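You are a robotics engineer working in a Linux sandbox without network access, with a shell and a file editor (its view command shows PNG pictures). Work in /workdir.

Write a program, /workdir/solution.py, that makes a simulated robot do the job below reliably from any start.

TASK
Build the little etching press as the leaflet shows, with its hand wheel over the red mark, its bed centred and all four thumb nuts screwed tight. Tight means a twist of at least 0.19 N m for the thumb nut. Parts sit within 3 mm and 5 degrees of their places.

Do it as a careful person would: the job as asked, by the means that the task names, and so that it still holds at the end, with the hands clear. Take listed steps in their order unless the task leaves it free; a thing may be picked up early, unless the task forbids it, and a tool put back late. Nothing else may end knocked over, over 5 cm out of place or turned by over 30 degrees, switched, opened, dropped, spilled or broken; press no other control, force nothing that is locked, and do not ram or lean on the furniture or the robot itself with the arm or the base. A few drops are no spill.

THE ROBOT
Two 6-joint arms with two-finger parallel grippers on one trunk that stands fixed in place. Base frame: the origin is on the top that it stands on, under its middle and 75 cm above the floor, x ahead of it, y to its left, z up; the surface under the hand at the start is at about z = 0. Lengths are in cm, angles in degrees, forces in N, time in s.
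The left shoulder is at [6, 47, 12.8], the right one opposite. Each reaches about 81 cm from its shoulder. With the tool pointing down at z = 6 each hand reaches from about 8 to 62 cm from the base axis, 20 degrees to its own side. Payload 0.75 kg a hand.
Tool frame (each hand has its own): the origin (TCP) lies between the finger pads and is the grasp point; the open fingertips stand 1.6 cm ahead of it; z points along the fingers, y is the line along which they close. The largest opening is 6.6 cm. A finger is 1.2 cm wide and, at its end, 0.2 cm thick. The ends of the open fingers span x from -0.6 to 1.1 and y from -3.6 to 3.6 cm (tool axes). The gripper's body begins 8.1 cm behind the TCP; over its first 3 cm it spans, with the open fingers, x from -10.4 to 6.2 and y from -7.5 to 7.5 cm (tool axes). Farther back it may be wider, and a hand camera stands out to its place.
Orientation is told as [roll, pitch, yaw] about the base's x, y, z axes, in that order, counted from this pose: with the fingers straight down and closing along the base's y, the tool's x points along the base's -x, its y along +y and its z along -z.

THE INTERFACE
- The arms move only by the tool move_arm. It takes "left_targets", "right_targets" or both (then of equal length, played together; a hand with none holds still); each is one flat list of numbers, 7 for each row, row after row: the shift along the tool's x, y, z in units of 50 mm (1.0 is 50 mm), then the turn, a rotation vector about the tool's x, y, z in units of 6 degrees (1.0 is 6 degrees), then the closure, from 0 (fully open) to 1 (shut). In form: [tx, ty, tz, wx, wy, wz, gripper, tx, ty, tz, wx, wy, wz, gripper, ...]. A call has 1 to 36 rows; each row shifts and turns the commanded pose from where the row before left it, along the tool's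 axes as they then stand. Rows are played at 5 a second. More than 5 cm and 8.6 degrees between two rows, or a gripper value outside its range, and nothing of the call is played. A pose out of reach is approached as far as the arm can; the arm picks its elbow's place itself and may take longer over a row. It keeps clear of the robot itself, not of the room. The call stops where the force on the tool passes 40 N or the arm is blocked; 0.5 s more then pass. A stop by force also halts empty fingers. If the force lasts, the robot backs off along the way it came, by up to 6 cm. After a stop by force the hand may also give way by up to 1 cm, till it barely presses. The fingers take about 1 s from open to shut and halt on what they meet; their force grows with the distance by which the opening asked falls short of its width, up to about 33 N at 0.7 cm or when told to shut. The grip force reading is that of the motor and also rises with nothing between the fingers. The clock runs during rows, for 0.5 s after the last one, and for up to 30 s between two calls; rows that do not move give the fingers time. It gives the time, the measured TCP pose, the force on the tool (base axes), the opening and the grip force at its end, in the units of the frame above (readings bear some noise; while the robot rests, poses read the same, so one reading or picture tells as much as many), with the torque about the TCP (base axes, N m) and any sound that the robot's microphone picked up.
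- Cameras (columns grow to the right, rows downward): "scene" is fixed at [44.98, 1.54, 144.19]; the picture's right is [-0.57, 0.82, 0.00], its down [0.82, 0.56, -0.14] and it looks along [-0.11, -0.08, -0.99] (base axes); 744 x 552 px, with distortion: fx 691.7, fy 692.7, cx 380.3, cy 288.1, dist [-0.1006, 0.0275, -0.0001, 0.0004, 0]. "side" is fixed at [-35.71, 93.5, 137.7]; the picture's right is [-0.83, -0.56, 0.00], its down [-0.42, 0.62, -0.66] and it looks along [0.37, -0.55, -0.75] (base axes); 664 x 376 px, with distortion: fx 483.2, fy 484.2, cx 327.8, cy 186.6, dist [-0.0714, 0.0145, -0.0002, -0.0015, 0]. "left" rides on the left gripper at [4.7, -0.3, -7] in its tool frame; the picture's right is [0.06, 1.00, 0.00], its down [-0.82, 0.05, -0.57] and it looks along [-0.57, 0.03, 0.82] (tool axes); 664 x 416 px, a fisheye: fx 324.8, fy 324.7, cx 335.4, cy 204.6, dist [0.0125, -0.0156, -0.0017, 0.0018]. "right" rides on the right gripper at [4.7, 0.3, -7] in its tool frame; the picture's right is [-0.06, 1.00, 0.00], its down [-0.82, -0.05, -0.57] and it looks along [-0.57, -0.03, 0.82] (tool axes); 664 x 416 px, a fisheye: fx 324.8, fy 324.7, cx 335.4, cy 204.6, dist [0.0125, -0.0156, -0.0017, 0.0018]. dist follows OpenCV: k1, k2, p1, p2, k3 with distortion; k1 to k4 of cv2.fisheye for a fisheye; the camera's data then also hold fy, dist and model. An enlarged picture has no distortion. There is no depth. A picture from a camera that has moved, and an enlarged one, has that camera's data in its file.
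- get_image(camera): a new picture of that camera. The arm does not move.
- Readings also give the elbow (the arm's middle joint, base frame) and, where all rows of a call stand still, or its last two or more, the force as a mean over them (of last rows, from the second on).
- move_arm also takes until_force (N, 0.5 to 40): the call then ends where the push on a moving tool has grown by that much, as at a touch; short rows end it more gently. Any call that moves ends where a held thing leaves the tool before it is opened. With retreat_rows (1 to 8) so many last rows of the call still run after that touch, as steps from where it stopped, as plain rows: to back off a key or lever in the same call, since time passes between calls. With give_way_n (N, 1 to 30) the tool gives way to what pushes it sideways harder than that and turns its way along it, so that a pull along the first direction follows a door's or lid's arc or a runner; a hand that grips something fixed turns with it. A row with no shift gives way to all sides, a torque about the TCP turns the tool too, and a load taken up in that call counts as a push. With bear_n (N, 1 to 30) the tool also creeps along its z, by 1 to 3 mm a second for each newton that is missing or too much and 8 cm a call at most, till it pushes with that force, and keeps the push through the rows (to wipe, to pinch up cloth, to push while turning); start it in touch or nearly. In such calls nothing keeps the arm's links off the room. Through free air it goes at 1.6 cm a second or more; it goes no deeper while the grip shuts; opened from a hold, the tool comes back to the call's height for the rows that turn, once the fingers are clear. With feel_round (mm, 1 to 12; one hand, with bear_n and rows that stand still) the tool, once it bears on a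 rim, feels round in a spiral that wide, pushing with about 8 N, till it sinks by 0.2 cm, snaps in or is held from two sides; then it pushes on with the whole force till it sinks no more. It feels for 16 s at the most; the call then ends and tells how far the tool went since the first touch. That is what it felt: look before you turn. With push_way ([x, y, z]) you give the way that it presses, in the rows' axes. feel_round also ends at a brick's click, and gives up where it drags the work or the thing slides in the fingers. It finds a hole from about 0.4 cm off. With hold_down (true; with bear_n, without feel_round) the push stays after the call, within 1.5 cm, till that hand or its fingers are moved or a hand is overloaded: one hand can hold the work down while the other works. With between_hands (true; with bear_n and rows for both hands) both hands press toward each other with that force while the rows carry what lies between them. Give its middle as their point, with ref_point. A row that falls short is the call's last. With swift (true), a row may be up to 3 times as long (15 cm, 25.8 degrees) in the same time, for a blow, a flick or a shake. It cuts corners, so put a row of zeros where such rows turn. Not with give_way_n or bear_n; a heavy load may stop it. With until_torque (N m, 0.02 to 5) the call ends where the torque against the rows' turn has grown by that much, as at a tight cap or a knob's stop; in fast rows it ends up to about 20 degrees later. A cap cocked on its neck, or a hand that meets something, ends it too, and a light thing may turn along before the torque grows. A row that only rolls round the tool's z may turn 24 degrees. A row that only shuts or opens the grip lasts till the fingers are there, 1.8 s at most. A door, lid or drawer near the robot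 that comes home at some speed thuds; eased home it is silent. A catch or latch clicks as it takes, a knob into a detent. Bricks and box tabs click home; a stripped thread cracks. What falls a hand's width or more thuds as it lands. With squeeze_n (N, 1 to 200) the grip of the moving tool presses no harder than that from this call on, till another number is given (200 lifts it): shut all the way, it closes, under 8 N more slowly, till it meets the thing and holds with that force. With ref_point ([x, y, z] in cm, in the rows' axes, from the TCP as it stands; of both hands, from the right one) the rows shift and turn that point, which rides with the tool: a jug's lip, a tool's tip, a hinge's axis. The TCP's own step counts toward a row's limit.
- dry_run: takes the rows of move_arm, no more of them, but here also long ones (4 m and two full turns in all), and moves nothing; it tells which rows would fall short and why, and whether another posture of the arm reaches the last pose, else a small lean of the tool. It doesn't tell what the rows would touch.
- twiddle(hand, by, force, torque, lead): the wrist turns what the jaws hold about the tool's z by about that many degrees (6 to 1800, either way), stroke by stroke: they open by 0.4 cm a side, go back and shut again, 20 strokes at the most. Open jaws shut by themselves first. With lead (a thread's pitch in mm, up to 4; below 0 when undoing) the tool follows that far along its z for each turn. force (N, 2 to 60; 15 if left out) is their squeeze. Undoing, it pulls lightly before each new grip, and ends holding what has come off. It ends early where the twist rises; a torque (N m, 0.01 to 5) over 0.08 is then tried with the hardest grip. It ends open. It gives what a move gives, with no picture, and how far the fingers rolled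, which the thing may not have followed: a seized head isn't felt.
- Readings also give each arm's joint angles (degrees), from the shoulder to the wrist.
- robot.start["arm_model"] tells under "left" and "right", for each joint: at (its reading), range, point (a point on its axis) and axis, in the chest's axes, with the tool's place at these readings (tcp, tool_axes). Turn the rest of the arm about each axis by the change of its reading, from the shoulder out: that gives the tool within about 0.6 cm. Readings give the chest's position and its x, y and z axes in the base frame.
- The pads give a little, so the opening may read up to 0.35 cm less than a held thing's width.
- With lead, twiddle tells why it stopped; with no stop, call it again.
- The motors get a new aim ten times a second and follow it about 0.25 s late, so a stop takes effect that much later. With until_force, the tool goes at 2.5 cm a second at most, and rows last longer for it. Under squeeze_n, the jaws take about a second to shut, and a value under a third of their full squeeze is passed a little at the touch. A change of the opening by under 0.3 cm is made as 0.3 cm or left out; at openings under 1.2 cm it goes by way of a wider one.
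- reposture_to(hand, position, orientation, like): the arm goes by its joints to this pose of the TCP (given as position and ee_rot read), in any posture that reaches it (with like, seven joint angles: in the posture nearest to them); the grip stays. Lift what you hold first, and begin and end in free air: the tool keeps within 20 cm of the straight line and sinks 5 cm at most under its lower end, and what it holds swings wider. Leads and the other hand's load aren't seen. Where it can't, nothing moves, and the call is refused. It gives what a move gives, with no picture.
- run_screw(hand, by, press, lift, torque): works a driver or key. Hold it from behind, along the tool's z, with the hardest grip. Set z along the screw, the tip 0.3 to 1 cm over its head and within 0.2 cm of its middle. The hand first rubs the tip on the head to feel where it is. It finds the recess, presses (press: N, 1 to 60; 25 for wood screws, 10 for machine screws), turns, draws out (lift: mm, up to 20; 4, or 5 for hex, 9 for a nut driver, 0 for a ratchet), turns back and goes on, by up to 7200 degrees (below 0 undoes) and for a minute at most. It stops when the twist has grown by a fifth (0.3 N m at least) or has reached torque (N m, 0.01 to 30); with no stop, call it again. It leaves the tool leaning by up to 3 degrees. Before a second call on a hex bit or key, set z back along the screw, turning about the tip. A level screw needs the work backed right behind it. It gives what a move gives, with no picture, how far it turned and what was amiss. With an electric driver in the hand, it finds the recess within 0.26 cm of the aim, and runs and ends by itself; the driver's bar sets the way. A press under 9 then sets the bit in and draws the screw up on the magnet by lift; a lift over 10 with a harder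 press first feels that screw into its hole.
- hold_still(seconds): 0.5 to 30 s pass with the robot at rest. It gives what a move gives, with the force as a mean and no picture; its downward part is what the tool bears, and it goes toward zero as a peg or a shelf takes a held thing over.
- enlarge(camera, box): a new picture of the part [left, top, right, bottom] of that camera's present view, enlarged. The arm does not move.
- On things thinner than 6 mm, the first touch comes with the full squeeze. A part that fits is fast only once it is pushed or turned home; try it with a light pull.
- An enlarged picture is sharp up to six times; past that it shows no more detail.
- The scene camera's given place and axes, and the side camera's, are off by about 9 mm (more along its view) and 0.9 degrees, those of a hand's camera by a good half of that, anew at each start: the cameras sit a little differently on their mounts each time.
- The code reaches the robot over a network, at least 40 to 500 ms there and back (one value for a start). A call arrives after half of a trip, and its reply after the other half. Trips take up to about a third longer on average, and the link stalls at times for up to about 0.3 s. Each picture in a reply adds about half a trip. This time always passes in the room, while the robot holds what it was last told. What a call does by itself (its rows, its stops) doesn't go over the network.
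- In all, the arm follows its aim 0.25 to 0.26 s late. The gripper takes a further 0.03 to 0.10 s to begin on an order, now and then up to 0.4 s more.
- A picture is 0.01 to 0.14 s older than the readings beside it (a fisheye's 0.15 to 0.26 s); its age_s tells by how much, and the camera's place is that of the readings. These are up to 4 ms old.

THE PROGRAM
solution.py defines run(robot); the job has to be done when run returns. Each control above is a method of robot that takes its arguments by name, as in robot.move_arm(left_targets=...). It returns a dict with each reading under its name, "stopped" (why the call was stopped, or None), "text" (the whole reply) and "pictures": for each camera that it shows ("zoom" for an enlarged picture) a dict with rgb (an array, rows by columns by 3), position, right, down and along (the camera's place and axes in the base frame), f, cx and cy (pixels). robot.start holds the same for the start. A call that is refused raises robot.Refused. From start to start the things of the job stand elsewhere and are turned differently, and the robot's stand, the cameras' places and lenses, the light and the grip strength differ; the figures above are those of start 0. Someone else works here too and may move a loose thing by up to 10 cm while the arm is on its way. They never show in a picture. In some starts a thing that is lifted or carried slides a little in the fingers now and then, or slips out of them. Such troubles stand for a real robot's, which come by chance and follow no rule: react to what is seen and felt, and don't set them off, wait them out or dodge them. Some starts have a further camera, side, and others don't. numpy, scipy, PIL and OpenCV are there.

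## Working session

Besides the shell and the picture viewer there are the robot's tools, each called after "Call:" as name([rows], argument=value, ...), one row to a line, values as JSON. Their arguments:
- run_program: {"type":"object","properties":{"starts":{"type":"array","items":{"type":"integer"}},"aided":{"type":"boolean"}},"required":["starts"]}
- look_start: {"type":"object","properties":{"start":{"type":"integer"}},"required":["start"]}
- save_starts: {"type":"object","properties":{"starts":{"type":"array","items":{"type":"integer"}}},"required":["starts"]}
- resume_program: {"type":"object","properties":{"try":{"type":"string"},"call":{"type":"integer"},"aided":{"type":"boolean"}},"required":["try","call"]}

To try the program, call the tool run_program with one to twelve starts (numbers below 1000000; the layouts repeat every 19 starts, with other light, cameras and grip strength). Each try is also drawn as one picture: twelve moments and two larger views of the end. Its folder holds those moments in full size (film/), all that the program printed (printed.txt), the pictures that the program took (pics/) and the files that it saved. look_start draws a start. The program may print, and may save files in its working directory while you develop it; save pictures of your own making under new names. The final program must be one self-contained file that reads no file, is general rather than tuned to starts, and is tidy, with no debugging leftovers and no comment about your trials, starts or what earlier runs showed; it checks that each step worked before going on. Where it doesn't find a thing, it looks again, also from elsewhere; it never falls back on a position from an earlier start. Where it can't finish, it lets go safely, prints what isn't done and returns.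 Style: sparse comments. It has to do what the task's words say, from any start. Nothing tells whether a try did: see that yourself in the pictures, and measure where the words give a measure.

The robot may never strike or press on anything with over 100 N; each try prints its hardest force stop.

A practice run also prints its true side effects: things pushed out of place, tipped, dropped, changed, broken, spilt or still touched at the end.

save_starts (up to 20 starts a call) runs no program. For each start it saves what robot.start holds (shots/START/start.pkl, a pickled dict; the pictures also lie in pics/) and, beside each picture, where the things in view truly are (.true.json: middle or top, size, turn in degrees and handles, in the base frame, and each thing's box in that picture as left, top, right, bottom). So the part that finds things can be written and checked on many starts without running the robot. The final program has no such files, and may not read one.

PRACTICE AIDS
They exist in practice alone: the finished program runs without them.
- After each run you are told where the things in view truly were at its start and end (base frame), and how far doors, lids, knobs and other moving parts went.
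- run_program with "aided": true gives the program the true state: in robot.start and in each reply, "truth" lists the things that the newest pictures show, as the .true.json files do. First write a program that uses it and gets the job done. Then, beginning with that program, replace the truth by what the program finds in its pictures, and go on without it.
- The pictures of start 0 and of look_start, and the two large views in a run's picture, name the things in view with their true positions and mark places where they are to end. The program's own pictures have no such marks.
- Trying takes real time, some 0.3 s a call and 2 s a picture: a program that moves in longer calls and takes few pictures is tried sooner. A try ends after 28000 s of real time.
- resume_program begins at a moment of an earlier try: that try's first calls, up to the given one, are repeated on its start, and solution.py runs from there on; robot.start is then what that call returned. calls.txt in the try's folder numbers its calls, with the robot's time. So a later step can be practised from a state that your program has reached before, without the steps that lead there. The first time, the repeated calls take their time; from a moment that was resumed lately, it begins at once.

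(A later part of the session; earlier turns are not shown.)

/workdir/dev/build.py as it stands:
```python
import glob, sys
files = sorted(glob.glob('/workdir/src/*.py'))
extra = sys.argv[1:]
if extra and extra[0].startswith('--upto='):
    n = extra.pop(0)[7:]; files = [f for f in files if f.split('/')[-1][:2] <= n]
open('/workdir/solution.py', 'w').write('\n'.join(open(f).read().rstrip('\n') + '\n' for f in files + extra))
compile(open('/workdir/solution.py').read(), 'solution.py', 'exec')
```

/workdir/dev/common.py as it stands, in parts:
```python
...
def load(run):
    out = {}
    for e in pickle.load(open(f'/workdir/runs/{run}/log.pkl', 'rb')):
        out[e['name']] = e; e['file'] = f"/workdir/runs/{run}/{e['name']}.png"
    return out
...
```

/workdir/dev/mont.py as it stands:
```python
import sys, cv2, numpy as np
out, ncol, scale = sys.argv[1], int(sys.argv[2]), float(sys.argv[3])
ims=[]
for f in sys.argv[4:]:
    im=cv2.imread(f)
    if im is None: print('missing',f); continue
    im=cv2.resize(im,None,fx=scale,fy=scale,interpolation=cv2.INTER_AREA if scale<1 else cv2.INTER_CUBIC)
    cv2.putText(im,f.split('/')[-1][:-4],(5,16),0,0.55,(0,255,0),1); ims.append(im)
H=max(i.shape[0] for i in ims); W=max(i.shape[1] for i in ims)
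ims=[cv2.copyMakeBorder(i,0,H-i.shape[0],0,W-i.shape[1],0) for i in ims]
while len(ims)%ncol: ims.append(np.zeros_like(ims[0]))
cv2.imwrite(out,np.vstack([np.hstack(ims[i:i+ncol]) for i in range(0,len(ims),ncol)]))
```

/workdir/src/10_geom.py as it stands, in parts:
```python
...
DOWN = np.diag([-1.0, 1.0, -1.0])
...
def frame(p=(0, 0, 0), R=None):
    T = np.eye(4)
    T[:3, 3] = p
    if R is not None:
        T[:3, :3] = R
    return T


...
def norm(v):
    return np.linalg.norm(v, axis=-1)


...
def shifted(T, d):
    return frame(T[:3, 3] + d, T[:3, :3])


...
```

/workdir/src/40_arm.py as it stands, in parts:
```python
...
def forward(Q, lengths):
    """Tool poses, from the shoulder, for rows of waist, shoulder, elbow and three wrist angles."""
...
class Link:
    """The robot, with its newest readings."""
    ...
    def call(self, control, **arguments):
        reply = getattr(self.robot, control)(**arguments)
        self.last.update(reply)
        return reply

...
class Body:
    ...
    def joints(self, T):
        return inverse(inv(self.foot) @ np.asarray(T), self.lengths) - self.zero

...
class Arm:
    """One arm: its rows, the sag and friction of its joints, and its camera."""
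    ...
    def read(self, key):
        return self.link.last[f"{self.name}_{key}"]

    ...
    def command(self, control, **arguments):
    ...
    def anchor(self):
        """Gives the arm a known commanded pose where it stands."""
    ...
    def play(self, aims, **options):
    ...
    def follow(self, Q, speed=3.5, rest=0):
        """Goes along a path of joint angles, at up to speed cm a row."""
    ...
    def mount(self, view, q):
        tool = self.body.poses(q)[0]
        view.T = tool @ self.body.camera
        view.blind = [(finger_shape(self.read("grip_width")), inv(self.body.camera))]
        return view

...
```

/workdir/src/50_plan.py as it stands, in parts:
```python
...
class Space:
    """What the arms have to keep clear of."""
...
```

Call:
run_program(starts=[17,3], aided=true)

```text
start 17: the program ran to its end; ended at 193 s after 113 calls; force stops 0; side effects: none; picture: runs/008_start17/film.png
truly, at the start (base frame, cm): bearing block middle [51.4, 21.6, 2.1], turned 49.0 degrees; bearing block middle [44.7, 37.1, 0.9], turned -82.0 degrees; bearing block middle [29.7, 10.8, 2.3], turned -76.0 degrees; bearing block middle [27.3, 21.5, 2.3], turned -90.0 degrees; lower press roller middle [37.8, 12.0, 2.6], turned -180.0 degrees; thin bed roller middle [35.8, 27.0, 2.0], turned -180.0 degrees; thin bed roller middle [41.8, 27.0, 2.0], turned -180.0 degrees; spacer sleeve middle [23.4, -32.2, 1.5], turned 138.0 degrees; spacer sleeve middle [51.2, -29.5, 0.7], turned 92.0 degrees; spacer sleeve middle [19.2, -43.9, 0.7], turned 65.0 degrees; spacer sleeve middle [20.1, -38.4, 0.7], turned -94.0 degrees; press bed middle [34.3, -19.2, 1.4], turned 95.0 degrees; top press roller middle [39.9, -36.6, 3.9], turned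 -180.0 degrees; bridge bar middle [27.3, 26.5, 1.3], turned -90.0 degrees; bridge bar middle [27.0, 35.8, 1.1], turned 146.0 degrees; thumb nut middle [18.1, -15.7, 0.9], turned 106.0 degrees
truly, at the end (base frame, cm): bearing block middle [51.4, 21.6, 2.1], turned 49.0 degrees; bearing block middle [44.7, 37.1, 0.9], turned -82.0 degrees; bearing block middle [29.7, 10.8, 2.3], turned -76.0 degrees; bearing block middle [27.3, 21.5, 2.3], turned -90.0 degrees; lower press roller middle [37.8, 12.0, 2.6], turned -180.0 degrees; thin bed roller middle [35.8, 27.0, 2.0], turned -180.0 degrees; thin bed roller middle [41.8, 27.0, 2.0], turned -180.0 degrees; spacer sleeve middle [23.4, -32.2, 1.5], turned 138.0 degrees; spacer sleeve middle [19.2, -43.9, 0.7], turned 65.0 degrees; spacer sleeve middle [20.1, -38.4, 0.7], turned -94.0 degrees; press bed middle [34.3, -19.2, 1.4], turned 95.0 degrees; top press roller middle [39.9, -36.6, 3.9], turned -180.0 degrees; bridge bar middle [27.3, 26.5, 1.3], turned -90.0 degrees; bridge bar middle [27.0, 35.8, 1.1], turned 146.0 degrees; thumb nut middle [18.1, -15.7, 0.9], turned 106.0 degrees; thumb nut middle [30.3, -34.2, 1.7], turned -90.0 degrees
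] score 0.67 n 600 pred [ 0.1   0.02  0.04 -0.02  0.29 -0.01] [1.08 0.68 1.39 1.52 1.65 0.72] 0.4s
right 6 0 miss [ 0.02 -0.03 -0.01 -0.14  0.16  0.03] score 0.65 n 587 pred [ 0.05 -0.05 -0.05  0.16  0.15  0.01] [1.11 0.8  1.16 1.51 1.75 0.76 0.65] 0.4s
right x [-0.17 -0.06  0.41  0.67  0.01 -2.82  0.75  0.12  0.06  0.31 -0.01  0.13  0.48  1.   -0.35  0.23 -0.01] sd [0.13 0.22 0.11 0.05 0.09 0.38 0.1  0.07 0.08 0.15 0.12 0.03 0.03 0.04 0.05 0.21 0.29]
survey 101 5 unseen 8 109.4
surveyed 125.1
.............................................................................................................................................................................................................................................................................................................................................................................................................................................................................................................................................................................................................................................................................................................................................................................................................................................................................................................................................................................................................................................................................................................................................................................................................................................................................................................................................................................................................................................................................................................................................................................................................................................................................................................................................................................................................................................................................................................................................................................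...................................................................................................

start 3: the program ran to its end; ended at 188 s after 115 calls; force stops 0; side effects: none; picture: runs/008_start3/film.png
truly, at the start (base frame, cm): bearing block middle [30.7, 24.5, 2.3], turned 32.0 degrees; bearing block middle [20.3, 21.1, 2.1], turned 43.0 degrees; bearing block middle [48.2, 15.0, 2.3], turned -27.0 degrees; bearing block middle [47.1, 28.8, 2.3], turned -23.0 degrees; lower press roller middle [37.8, 17.0, 2.6], turned -180.0 degrees; thin bed roller middle [35.8, 32.0, 2.0], turned -180.0 degrees; thin bed roller middle [41.8, 32.0, 2.0], turned -180.0 degrees; spacer sleeve middle [46.5, 1.2, 1.5], turned 90.0 degrees; spacer sleeve middle [47.8, -31.3, 1.5], turned -174.0 degrees; spacer sleeve middle [7.0, -32.0, 0.7], turned -85.0 degrees; spacer sleeve middle [20.7, -32.9, 0.7], turned -91.0 degrees; press bed middle [36.6, -15.2, 1.4], turned -94.0 degrees; top press roller middle [39.9, -31.6, 3.9], turned -180.0 degrees; bridge bar middle [27.6, 33.3, 1.3], turned 77.0 degrees; bridge bar middle [28.0, 41.9, 1.0], turned 157.0 degrees; thumb nut middle [33.8, -23.2, 1.7], turned -120.0 degrees
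truly, at the end (base frame, cm): bearing block middle [30.7, 24.5, 2.3], turned 32.0 degrees; bearing block middle [20.3, 21.1, 2.1], turned 43.0 degrees; bearing block middle [48.2, 15.0, 2.3], turned -27.0 degrees; bearing block middle [47.1, 28.8, 2.3], turned -23.0 degrees; lower press roller middle [37.8, 17.0, 2.6], turned -180.0 degrees; thin bed roller middle [35.8, 32.0, 2.0], turned -180.0 degrees; thin bed roller middle [41.8, 32.0, 2.0], turned -180.0 degrees; spacer sleeve middle [46.5, 1.2, 1.5], turned 90.0 degrees; spacer sleeve middle [47.8, -31.3, 1.5], turned -174.0 degrees; spacer sleeve middle [7.0, -32.0, 0.7], turned -85.0 degrees; spacer sleeve middle [20.7, -32.9, 0.7], turned -91.0 degrees; press bed middle [36.6, -15.2, 1.4], turned -94.0 degrees; top press roller middle [39.9, -31.6, 3.9], turned -180.0 degrees; bridge bar middle [27.6, 33.3, 1.3], turned 77.0 degrees; bridge bar middle [28.0, 41.9, 1.0], turned 157.0 degrees; thumb nut middle [33.8, -23.2, 1.7], turned -120.0 degrees
] score 0.71 n 620 pred [-0.01 -0.05 -0.01 -0.1   0.06  0.24] [0.75 0.71 1.18 1.12 1.05 1.48] 0.4s
right 6 0 miss [-0.02 -0.09 -0.21 -0.35 -0.01 -0.05] score 0.70 n 589 pred [ 0.01 -0.01  0.01  0.21  0.02 -0.03] [0.57 0.65 1.16 1.19 0.87 1.59 1.72] 0.4s
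right x [-0.87  0.12  0.02  2.93 -0.15  1.82  0.48 -0.15  0.    0.24 -0.11 -0.27 -0.1  -0.6  -0.22 -0.33 -0.09] sd [0.13 0.23 0.11 0.06 0.09 0.38 0.11 0.07 0.09 0.16 0.12 0.04 0.03 0.04 0.05 0.21 0.29]
survey 101 7 unseen 5 115.3
surveyed 134.1
................................................................................................................................................................................................................................................................................................................................................................................................................................................................................................................................................................................................................................................................................................................................................................................................................................................................................................................................................................................................................................................................................................................................................................................................................................................................................................................................................................................................................................................................................................................................................................................................................................................................................................................................................................................................................................................................................................................................................................................................................................................................................
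```

```bash
cd /workdir; grep -v '^\.\.\.' runs/008_start17/printed.txt | cut -c1-200; python3 - <<'EOF'
import pickle,numpy as np
np.set_printoptions(precision=2,suppress=True,linewidth=220)
for s in (17,3):
    for e in pickle.load(open(f'runs/008_start{s}/log.pkl','rb'))['log']:
        if 'errs' in e:
            E=e['errs']; print(s,e['name'],'lat',np.linalg.norm(E[:,:2],axis=1),'z',E[:,2],'ang',np.linalg.norm(E[:,3:],axis=1).round(1))
EOF
R=runs/008_start17; python3 dev/mont.py pics/m.png 4 0.6 $R/right_sur*.png $R/left_sur*.png $R/side*.png
```

```text
anchor [-0.03  0.03 -0.07  0.14 -0.14  0.01] [ 0.03 -1.27 -0.55 -0.14  0.14 -0.01] 0.9
anchor [ 0.02 -0.05  0.09 -0.02  0.09  0.02] [-0.02 -0.55 -0.73  0.02 -0.09 -0.02] 5.4
left 0 5 miss [ 0.02  0.05 -0.05  0.04 -0.09  0.04] score 0.67 n 660 pred [0.17 0.33 0.09 0.7  2.35 6.16] [0.14] 0.5s
left 1 0 miss [-0.09 -0.1  -0.19 -0.    0.03  0.18] score 0.74 n 500 pred [-0.01 -0.15  0.05 -0.27  0.44  0.08] [0.42 0.47] 0.5s
left 2 5 miss [-0.08 -0.02 -0.18  0.2   0.08 -0.1 ] score 0.74 n 639 pred [ 0.04 -0.11 -0.12  0.22 -0.09 -0.29] [0.52 0.64 0.49] 0.4s
left 3 0 miss [-0.1   0.13 -0.16  0.47  0.25  0.1 ] score 0.70 n 592 pred [ 0.12 -0.08  0.09  0.19  0.26 -0.08] [0.68 0.83 0.53 0.91] 0.5s
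left 4 0 miss [-0.14  0.   -0.19  0.33  0.16 -0.16] score 0.75 n 542 pred [-0.07  0.15 -0.07 -0.17 -0.13  0.02] [0.92 0.92 0.67 0.89 1.09] 0.7s
left 5 5 miss [ 0.15  0.14 -0.2   0.24  0.06  0.16] score 0.68 n 590 pred [ 0.04  0.02 -0.08  0.02  0.18  0.  ] [1.2  0.78 0.74 0.75 0.91 0.71] 0.4s
left 6 0 miss [-0.02 -0.12 -0.1  -0.13  0.19  0.01] score 0.73 n 570 pred [-0.09  0.   -0.03 -0.05 -0.2   0.04] [1.06 0.81 0.7  0.84 0.86 0.76 0.96] 0.4s
left x [ 0.58  0.59  0.18 -1.48  0.93 -5.69  0.86  0.23  0.03 -0.13 -0.5  -0.15 -0.07 -0.41  0.24  0.31  0.01] sd [0.13 0.23 0.1  0.06 0.08 0.38 0.12 0.07 0.09 0.18 0.12 0.04 0.03 0.04 0.05 0.21 0.29]
survey 101 7 unseen 3 40.1
surveyed 64.2
right 0 0 miss [-0.04  0.01  0.12 -0.14 -0.03 -0.06] score 0.62 n 547 pred [ 1.25  0.75 -0.31  0.6   0.44  2.82] [1.48] 0.3s
right 1 0 miss [ 0.01 -0.1  -0.09 -0.31  0.25  0.11] score 0.63 n 567 pred [-0.7  -0.14 -0.18 -0.16  0.47  0.17] [0.22 0.23] 0.3s
right 2 0 miss [-0.05 -0.04 -0.02 -0.12 -0.21  0.18] score 0.64 n 575 pred [-0.03  0.03 -0.07  0.02  0.12  0.12] [0.49 0.55 0.7 ] 0.2s
right 3 0 miss [ 0.02  0.14 -0.03 -0.14  0.03 -0.15] score 0.68 n 580 pred [ 0.03  0.14 -0.02 -0.3  -0.05 -0.12] [0.6  1.27 0.64 1.19] 0.3s
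right 4 0 miss [-0.04 -0.09 -0.13 -0.19 -0.19  0.  ] score 0.64 n 492 pred [-0.04 -0.11 -0.09  0.25 -0.29 -0.38] [1.16 0.73 1.48 1.37 1.64] 0.2s
right 5 0 miss [-0.04 -0.05 -0.02 -0.23  0.32  0.06] score 0.67 n 600 pred [ 0.1   0.02  0.04 -0.02  0.29 -0.01] [1.08 0.68 1.39 1.52 1.65 0.72] 0.4s
right 6 0 miss [ 0.02 -0.03 -0.01 -0.14  0.16  0.03] score 0.65 n 587 pred [ 0.05 -0.05 -0.05  0.16  0.15  0.01] [1.11 0.8  1.16 1.51 1.75 0.76 0.65] 0.4s
right x [-0.17 -0.06  0.41  0.67  0.01 -2.82  0.75  0.12  0.06  0.31 -0.01  0.13  0.48  1.   -0.35  0.23 -0.01] sd [0.13 0.22 0.11 0.05 0.09 0.38 0.1  0.07 0.08 0.15 0.12 0.03 0.03 0.04 0.05 0.21 0.29
survey 101 5 unseen 8 109.4
surveyed 125.1
17 left_pos0 lat [0.13 0.12 0.03 0.19 0.19 0.04 0.04 0.11 0.08 0.03] z [-0.04 -0.25  0.18 -0.63  0.79 -0.16 -0.07  0.06  0.13 -0.1 ] ang [0.4 0.3 0.4 1.  1.  0.1 0.1 0.2 0.4 0.2]
17 right_pos0 lat [0.05 0.07 0.01 0.12 0.05 0.06 0.02 0.04 0.04 0.06] z [ 0.04  0.05 -0.03  0.01  0.01 -0.03  0.06 -0.01  0.07 -0.03] ang [0.2 0.3 0.2 0.3 0.3 0.2 0.4 0.2 0.2 0.2]
17 right_pos1 lat [0.06 0.1  0.11 0.1  0.1  0.12 0.07 0.04 0.03 0.04] z [ 0.12  0.   -0.01  0.02 -0.03 -0.03 -0.16  0.2   0.    0.2 ] ang [0.3 0.2 0.3 0.3 0.1 0.5 0.5 0.4 0.4 0.4]
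17 right_pos2 lat [0.1  0.06 0.09 0.07 0.07 0.06 0.03 0.06 0.08 0.16] z [ 0.01  0.05 -0.08  0.06  0.04 -0.07  0.1   0.07 -0.07 -0.08] ang [0.3 0.4 0.2 0.4 0.4 0.3 0.1 0.2 0.4 0.5]
3 left_pos0 lat [0.2  0.17 0.05 0.07 0.1  0.24 0.18 0.25 0.09 0.06] z [ 0.13 -0.08 -0.03  0.08 -0.18  0.34  0.06 -0.13 -0.15  0.16] ang [0.4 0.4 0.3 0.4 0.2 0.5 0.5 0.6 0.4 0. ]
3 left_pos2 lat [0.09 0.12 0.03 0.15 0.16 0.05 0.02 0.04 0.17 0.04] z [-0.08  0.06 -0.01 -0.02 -0.06 -0.02  0.19 -0.11  0.06 -0.12] ang [0.1 0.2 0.3 0.3 0.3 0.3 0.6 0.5 0.4 0.3]
3 right_pos0 lat [0.08 0.12 0.06 0.15 0.08 0.05 0.13 0.12 0.03 0.08] z [ 0.09  0.01 -0.03  0.08 -0.06 -0.05 -0.08  0.22 -0.01  0.05] ang [0.1 0.3 0.4 0.3 0.4 0.2 0.5 0.5 0.2 0.4]
3 right_pos2 lat [0.16 0.08 0.11 0.07 0.13 0.14 0.06 0.06 0.08 0.07] z [ 0.12 -0.03 -0.05 -0.01  0.14 -0.2   0.23 -0.14  0.06 -0.06] ang [0.1 0.3 0.2 0.3 0.2 0.7 0.6 0.4 0.2 0.3]
```

View /workdir/pics/m.png

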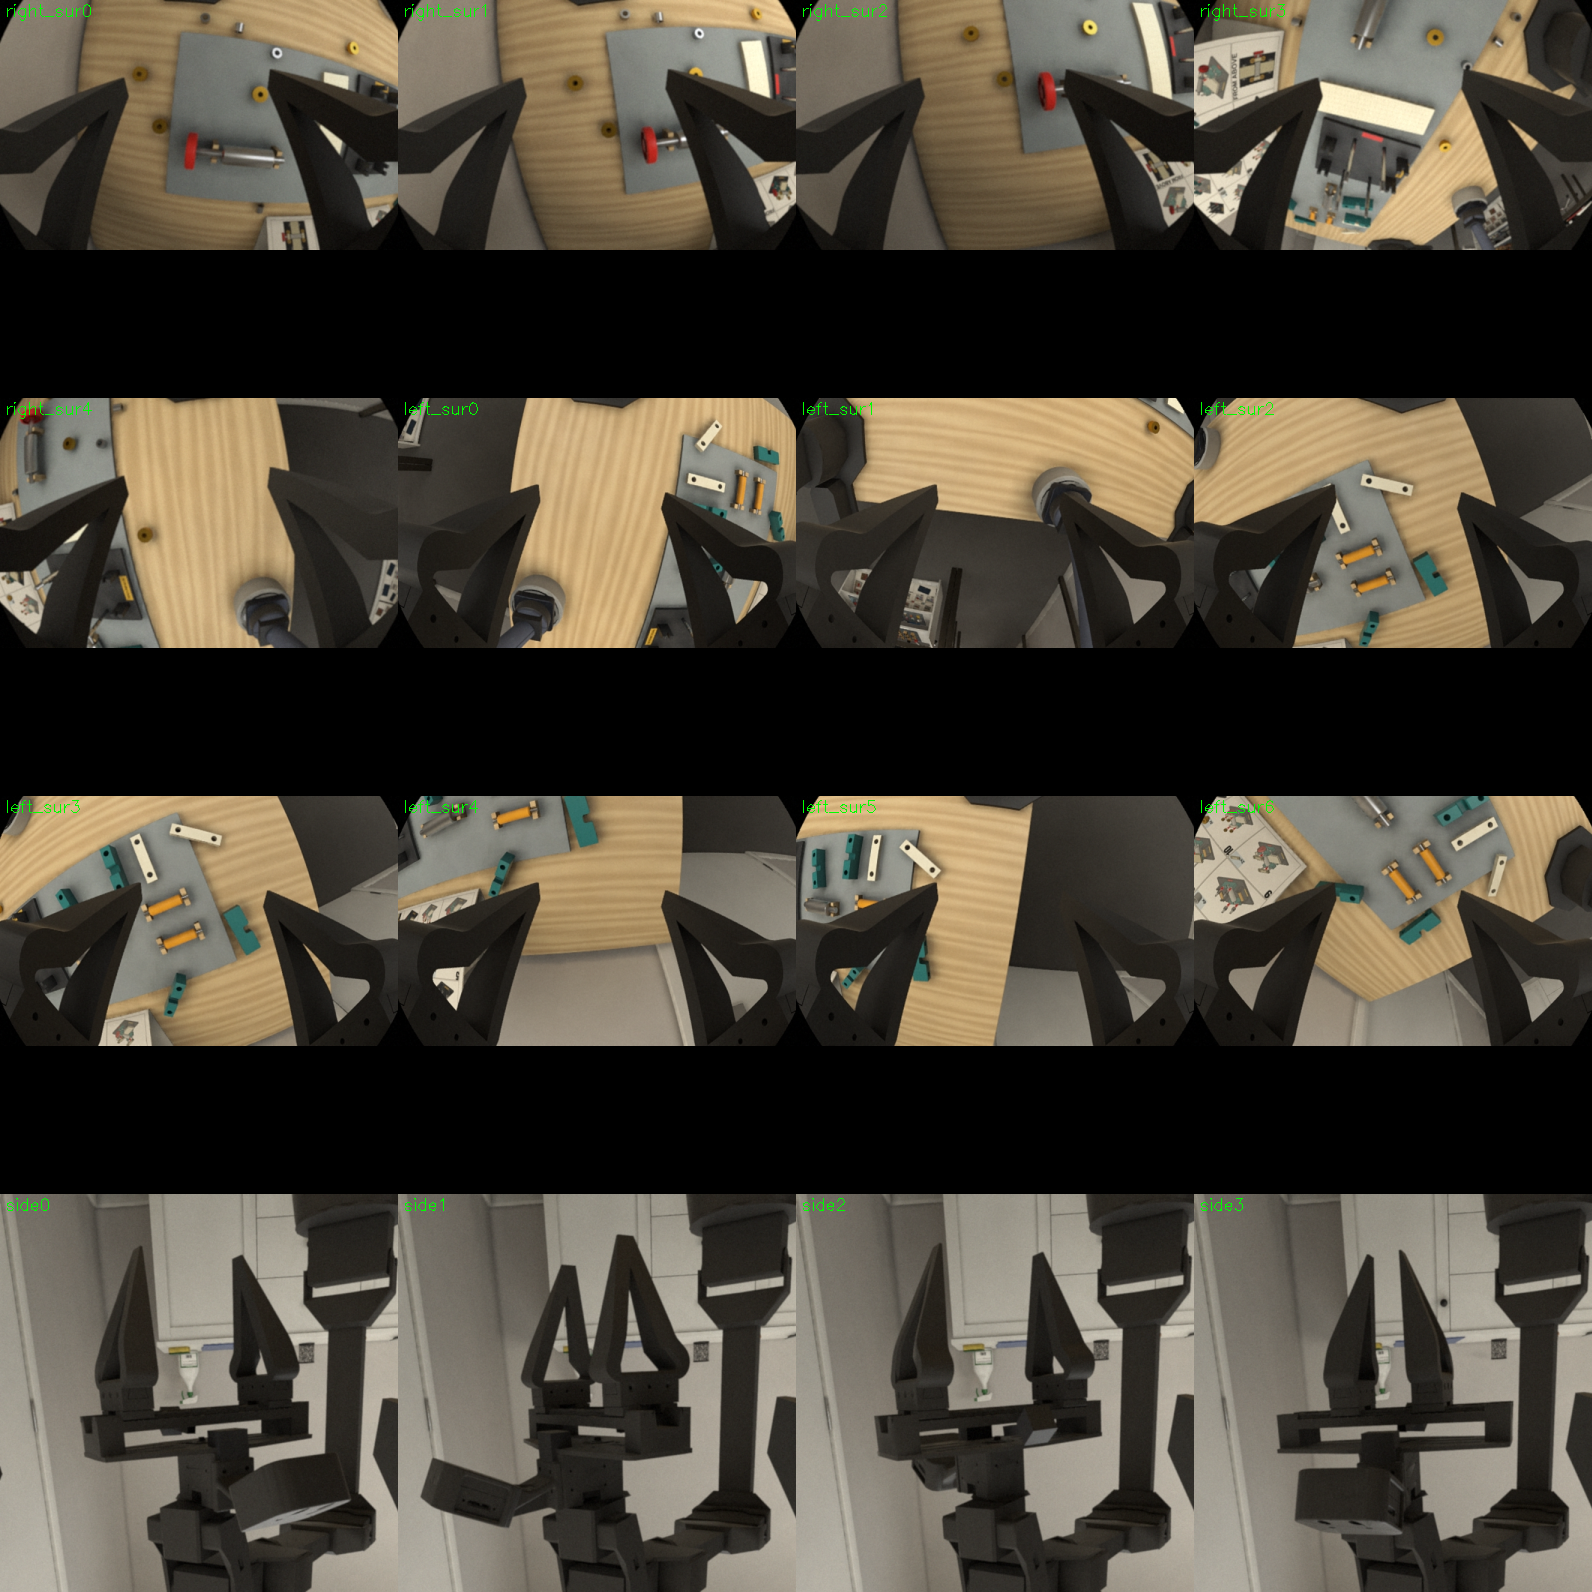

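```bash
cd /workdir
cat > dev/p_fine.py <<'EOF'
import pickle
def run(robot):
    link = Link(robot); arm = Arm(link, 'left'); log = {}
    space = Space([arm], np.zeros((0, 3)), 59.5, 50)
    def rec(k): log.setdefault(k, []).append(dict(aim=arm.aim.copy(), q=arm.q, T=arm.reading, j=arm.read('joint angles'), F=arm.read('wrist_force'), t=link.last['clock']))
    p = (33, 3, 16) if link.last['right_position'][0] > 33 else (33, 14, 16)
    T = frame(p, DOWN); g = arm.body.joints(T)[0]
    arm.anchor()
    for how in ('rows', 'repo'):
        for j, d in ((0, .03), (4, .08), (3, .08), (1, .04), (2, .05)):
            e = np.eye(6)[j]
            arm.follow(np.linspace(arm.q, g - 2 * e, 30)); arm.follow([g]); rec((how, j))
            for i in range(16):
                if how == 'rows': arm.play([arm.aim + d * e])
                else:
                    arm.aim = arm.aim + d * e; arm.order = shifted(forward(arm.aim, arm.lengths)[0], arm.shoulder)
                    arm.command('reposture_to', hand='left', position=arm.order[:3, 3].tolist(), orientation=Rotation.from_matrix(arm.order[:3, :3] @ DOWN).as_euler('xyz', degrees=True).tolist(), like=list(arm.read('joint angles')))
                rec((how, j))
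    for i in range(8): link.call('hold_still', seconds=.5); rec('hold')
    pickle.dump(log, open('fine.pkl', 'wb'))
EOF
python3 dev/build.py dev/p_fine.py
```

```text
(no output)
```

Call:
run_program(starts=[8,14], aided=true)

```text
start 8: the program ran to its end; ended at 165 s after 189 calls; force stops 0; side effects: none; picture: runs/009_start8/film.png
truly, at the start (base frame, cm): bearing block middle [27.3, 6.5, 2.3], turned -90.0 degrees; bearing block middle [27.3, 11.5, 2.3], turned -90.0 degrees; bearing block middle [25.6, 15.5, 2.3], turned -88.0 degrees; bearing block middle [45.6, 16.3, 2.3], turned 174.0 degrees; lower press roller middle [37.9, 12.0, 2.6], turned -180.0 degrees; thin bed roller middle [35.8, 27.0, 2.0], turned -180.0 degrees; thin bed roller middle [41.8, 27.0, 2.0], turned -180.0 degrees; spacer sleeve middle [18.6, -8.5, 0.7], turned -165.0 degrees; spacer sleeve middle [18.6, -15.9, 0.7], turned 171.0 degrees; spacer sleeve middle [24.3, -46.3, 1.5], turned -138.0 degrees; spacer sleeve middle [18.2, -50.0, 0.7], turned -130.0 degrees; press bed middle [40.8, -19.9, 1.4], turned -97.0 degrees; top press roller middle [39.9, -36.6, 3.9], turned -180.0 degrees; bridge bar middle [35.0, 37.2, 0.5], turned 90.0 degrees; bridge bar middle [27.0, 27.0, 1.3], turned -105.0 degrees; thumb nut middle [47.3, -10.0, 1.7], turned 160.0 degrees
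truly, at the end (base frame, cm): bearing block middle [27.3, 6.5, 2.3], turned -90.0 degrees; bearing block middle [27.3, 11.5, 2.3], turned -90.0 degrees; bearing block middle [25.6, 15.5, 2.3], turned -88.0 degrees; bearing block middle [45.6, 16.3, 2.3], turned 174.0 degrees; lower press roller middle [37.9, 12.0, 2.6], turned -180.0 degrees; thin bed roller middle [35.8, 27.0, 2.0], turned -180.0 degrees; thin bed roller middle [41.8, 27.0, 2.0], turned -180.0 degrees; spacer sleeve middle [18.6, -8.5, 0.7], turned -165.0 degrees; spacer sleeve middle [18.6, -15.9, 0.7], turned 171.0 degrees; spacer sleeve middle [24.3, -46.3, 1.5], turned -138.0 degrees; spacer sleeve middle [18.2, -50.0, 0.7], turned -130.0 degrees; press bed middle [40.8, -19.9, 1.4], turned -97.0 degrees; top press roller middle [39.9, -36.6, 3.9], turned -180.0 degrees; bridge bar middle [35.0, 37.2, 0.5], turned 90.0 degrees; bridge bar middle [27.0, 27.0, 1.3], turned -105.0 degrees; thumb nut middle [47.3, -10.0, 1.7], turned 160.0 degrees

start 14: the program ran to its end; ended at 159 s after 189 calls; force stops 0; side effects: none; picture: runs/009_start14/film.png
truly, at the start (base frame, cm): bearing block middle [47.4, 8.1, 2.3], turned -9.0 degrees; bearing block middle [27.3, 11.5, 2.3], turned -90.0 degrees; bearing block middle [27.3, 16.5, 2.3], turned -90.0 degrees; bearing block middle [18.6, 16.6, 1.5], turned 4.0 degrees; lower press roller middle [37.8, 12.0, 2.6], turned -180.0 degrees; thin bed roller middle [35.8, 27.0, 2.0], turned -180.0 degrees; thin bed roller middle [41.8, 27.0, 2.0], turned -180.0 degrees; spacer sleeve middle [18.2, -18.5, 0.7], turned -14.0 degrees; spacer sleeve middle [20.2, -30.5, 0.7], turned 47.0 degrees; spacer sleeve middle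 [25.4, -47.0, 1.5], turned -126.0 degrees; spacer sleeve middle [18.9, -43.6, 0.7], turned 103.0 degrees; press bed middle [36.4, -22.0, 1.4], turned -103.0 degrees; top press roller middle [39.9, -36.6, 3.9], turned -180.0 degrees; bridge bar middle [27.3, 26.5, 1.3], turned -90.0 degrees; bridge bar middle [29.3, 36.8, 1.0], turned 144.0 degrees; thumb nut middle [45.9, -39.1, 1.7], turned -160.0 degrees
truly, at the end (base frame, cm): bearing block middle [47.4, 8.1, 2.3], turned -9.0 degrees; bearing block middle [27.3, 11.5, 2.3], turned -90.0 degrees; bearing block middle [27.3, 16.5, 2.3], turned -90.0 degrees; bearing block middle [18.6, 16.6, 1.5], turned 4.0 degrees; lower press roller middle [37.8, 12.0, 2.6], turned -180.0 degrees; thin bed roller middle [35.8, 27.0, 2.0], turned -180.0 degrees; thin bed roller middle [41.8, 27.0, 2.0], turned -180.0 degrees; spacer sleeve middle [18.2, -18.5, 0.7], turned -14.0 degrees; spacer sleeve middle [20.2, -30.5, 0.7], turned 47.0 degrees; spacer sleeve middle [25.4, -47.0, 1.5], turned -126.0 degrees; spacer sleeve middle [18.9, -43.6, 0.7], turned 103.0 degrees; press bed middle [36.4, -22.0, 1.4], turned -103.0 degrees; top press roller middle [39.9, -36.6, 3.9], turned -180.0 degrees; bridge bar middle [27.3, 26.5, 1.3], turned -90.0 degrees; bridge bar middle [29.3, 36.8, 1.0], turned 144.0 degrees; thumb nut middle [45.9, -39.1, 1.7], turned -160.0 degrees
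```

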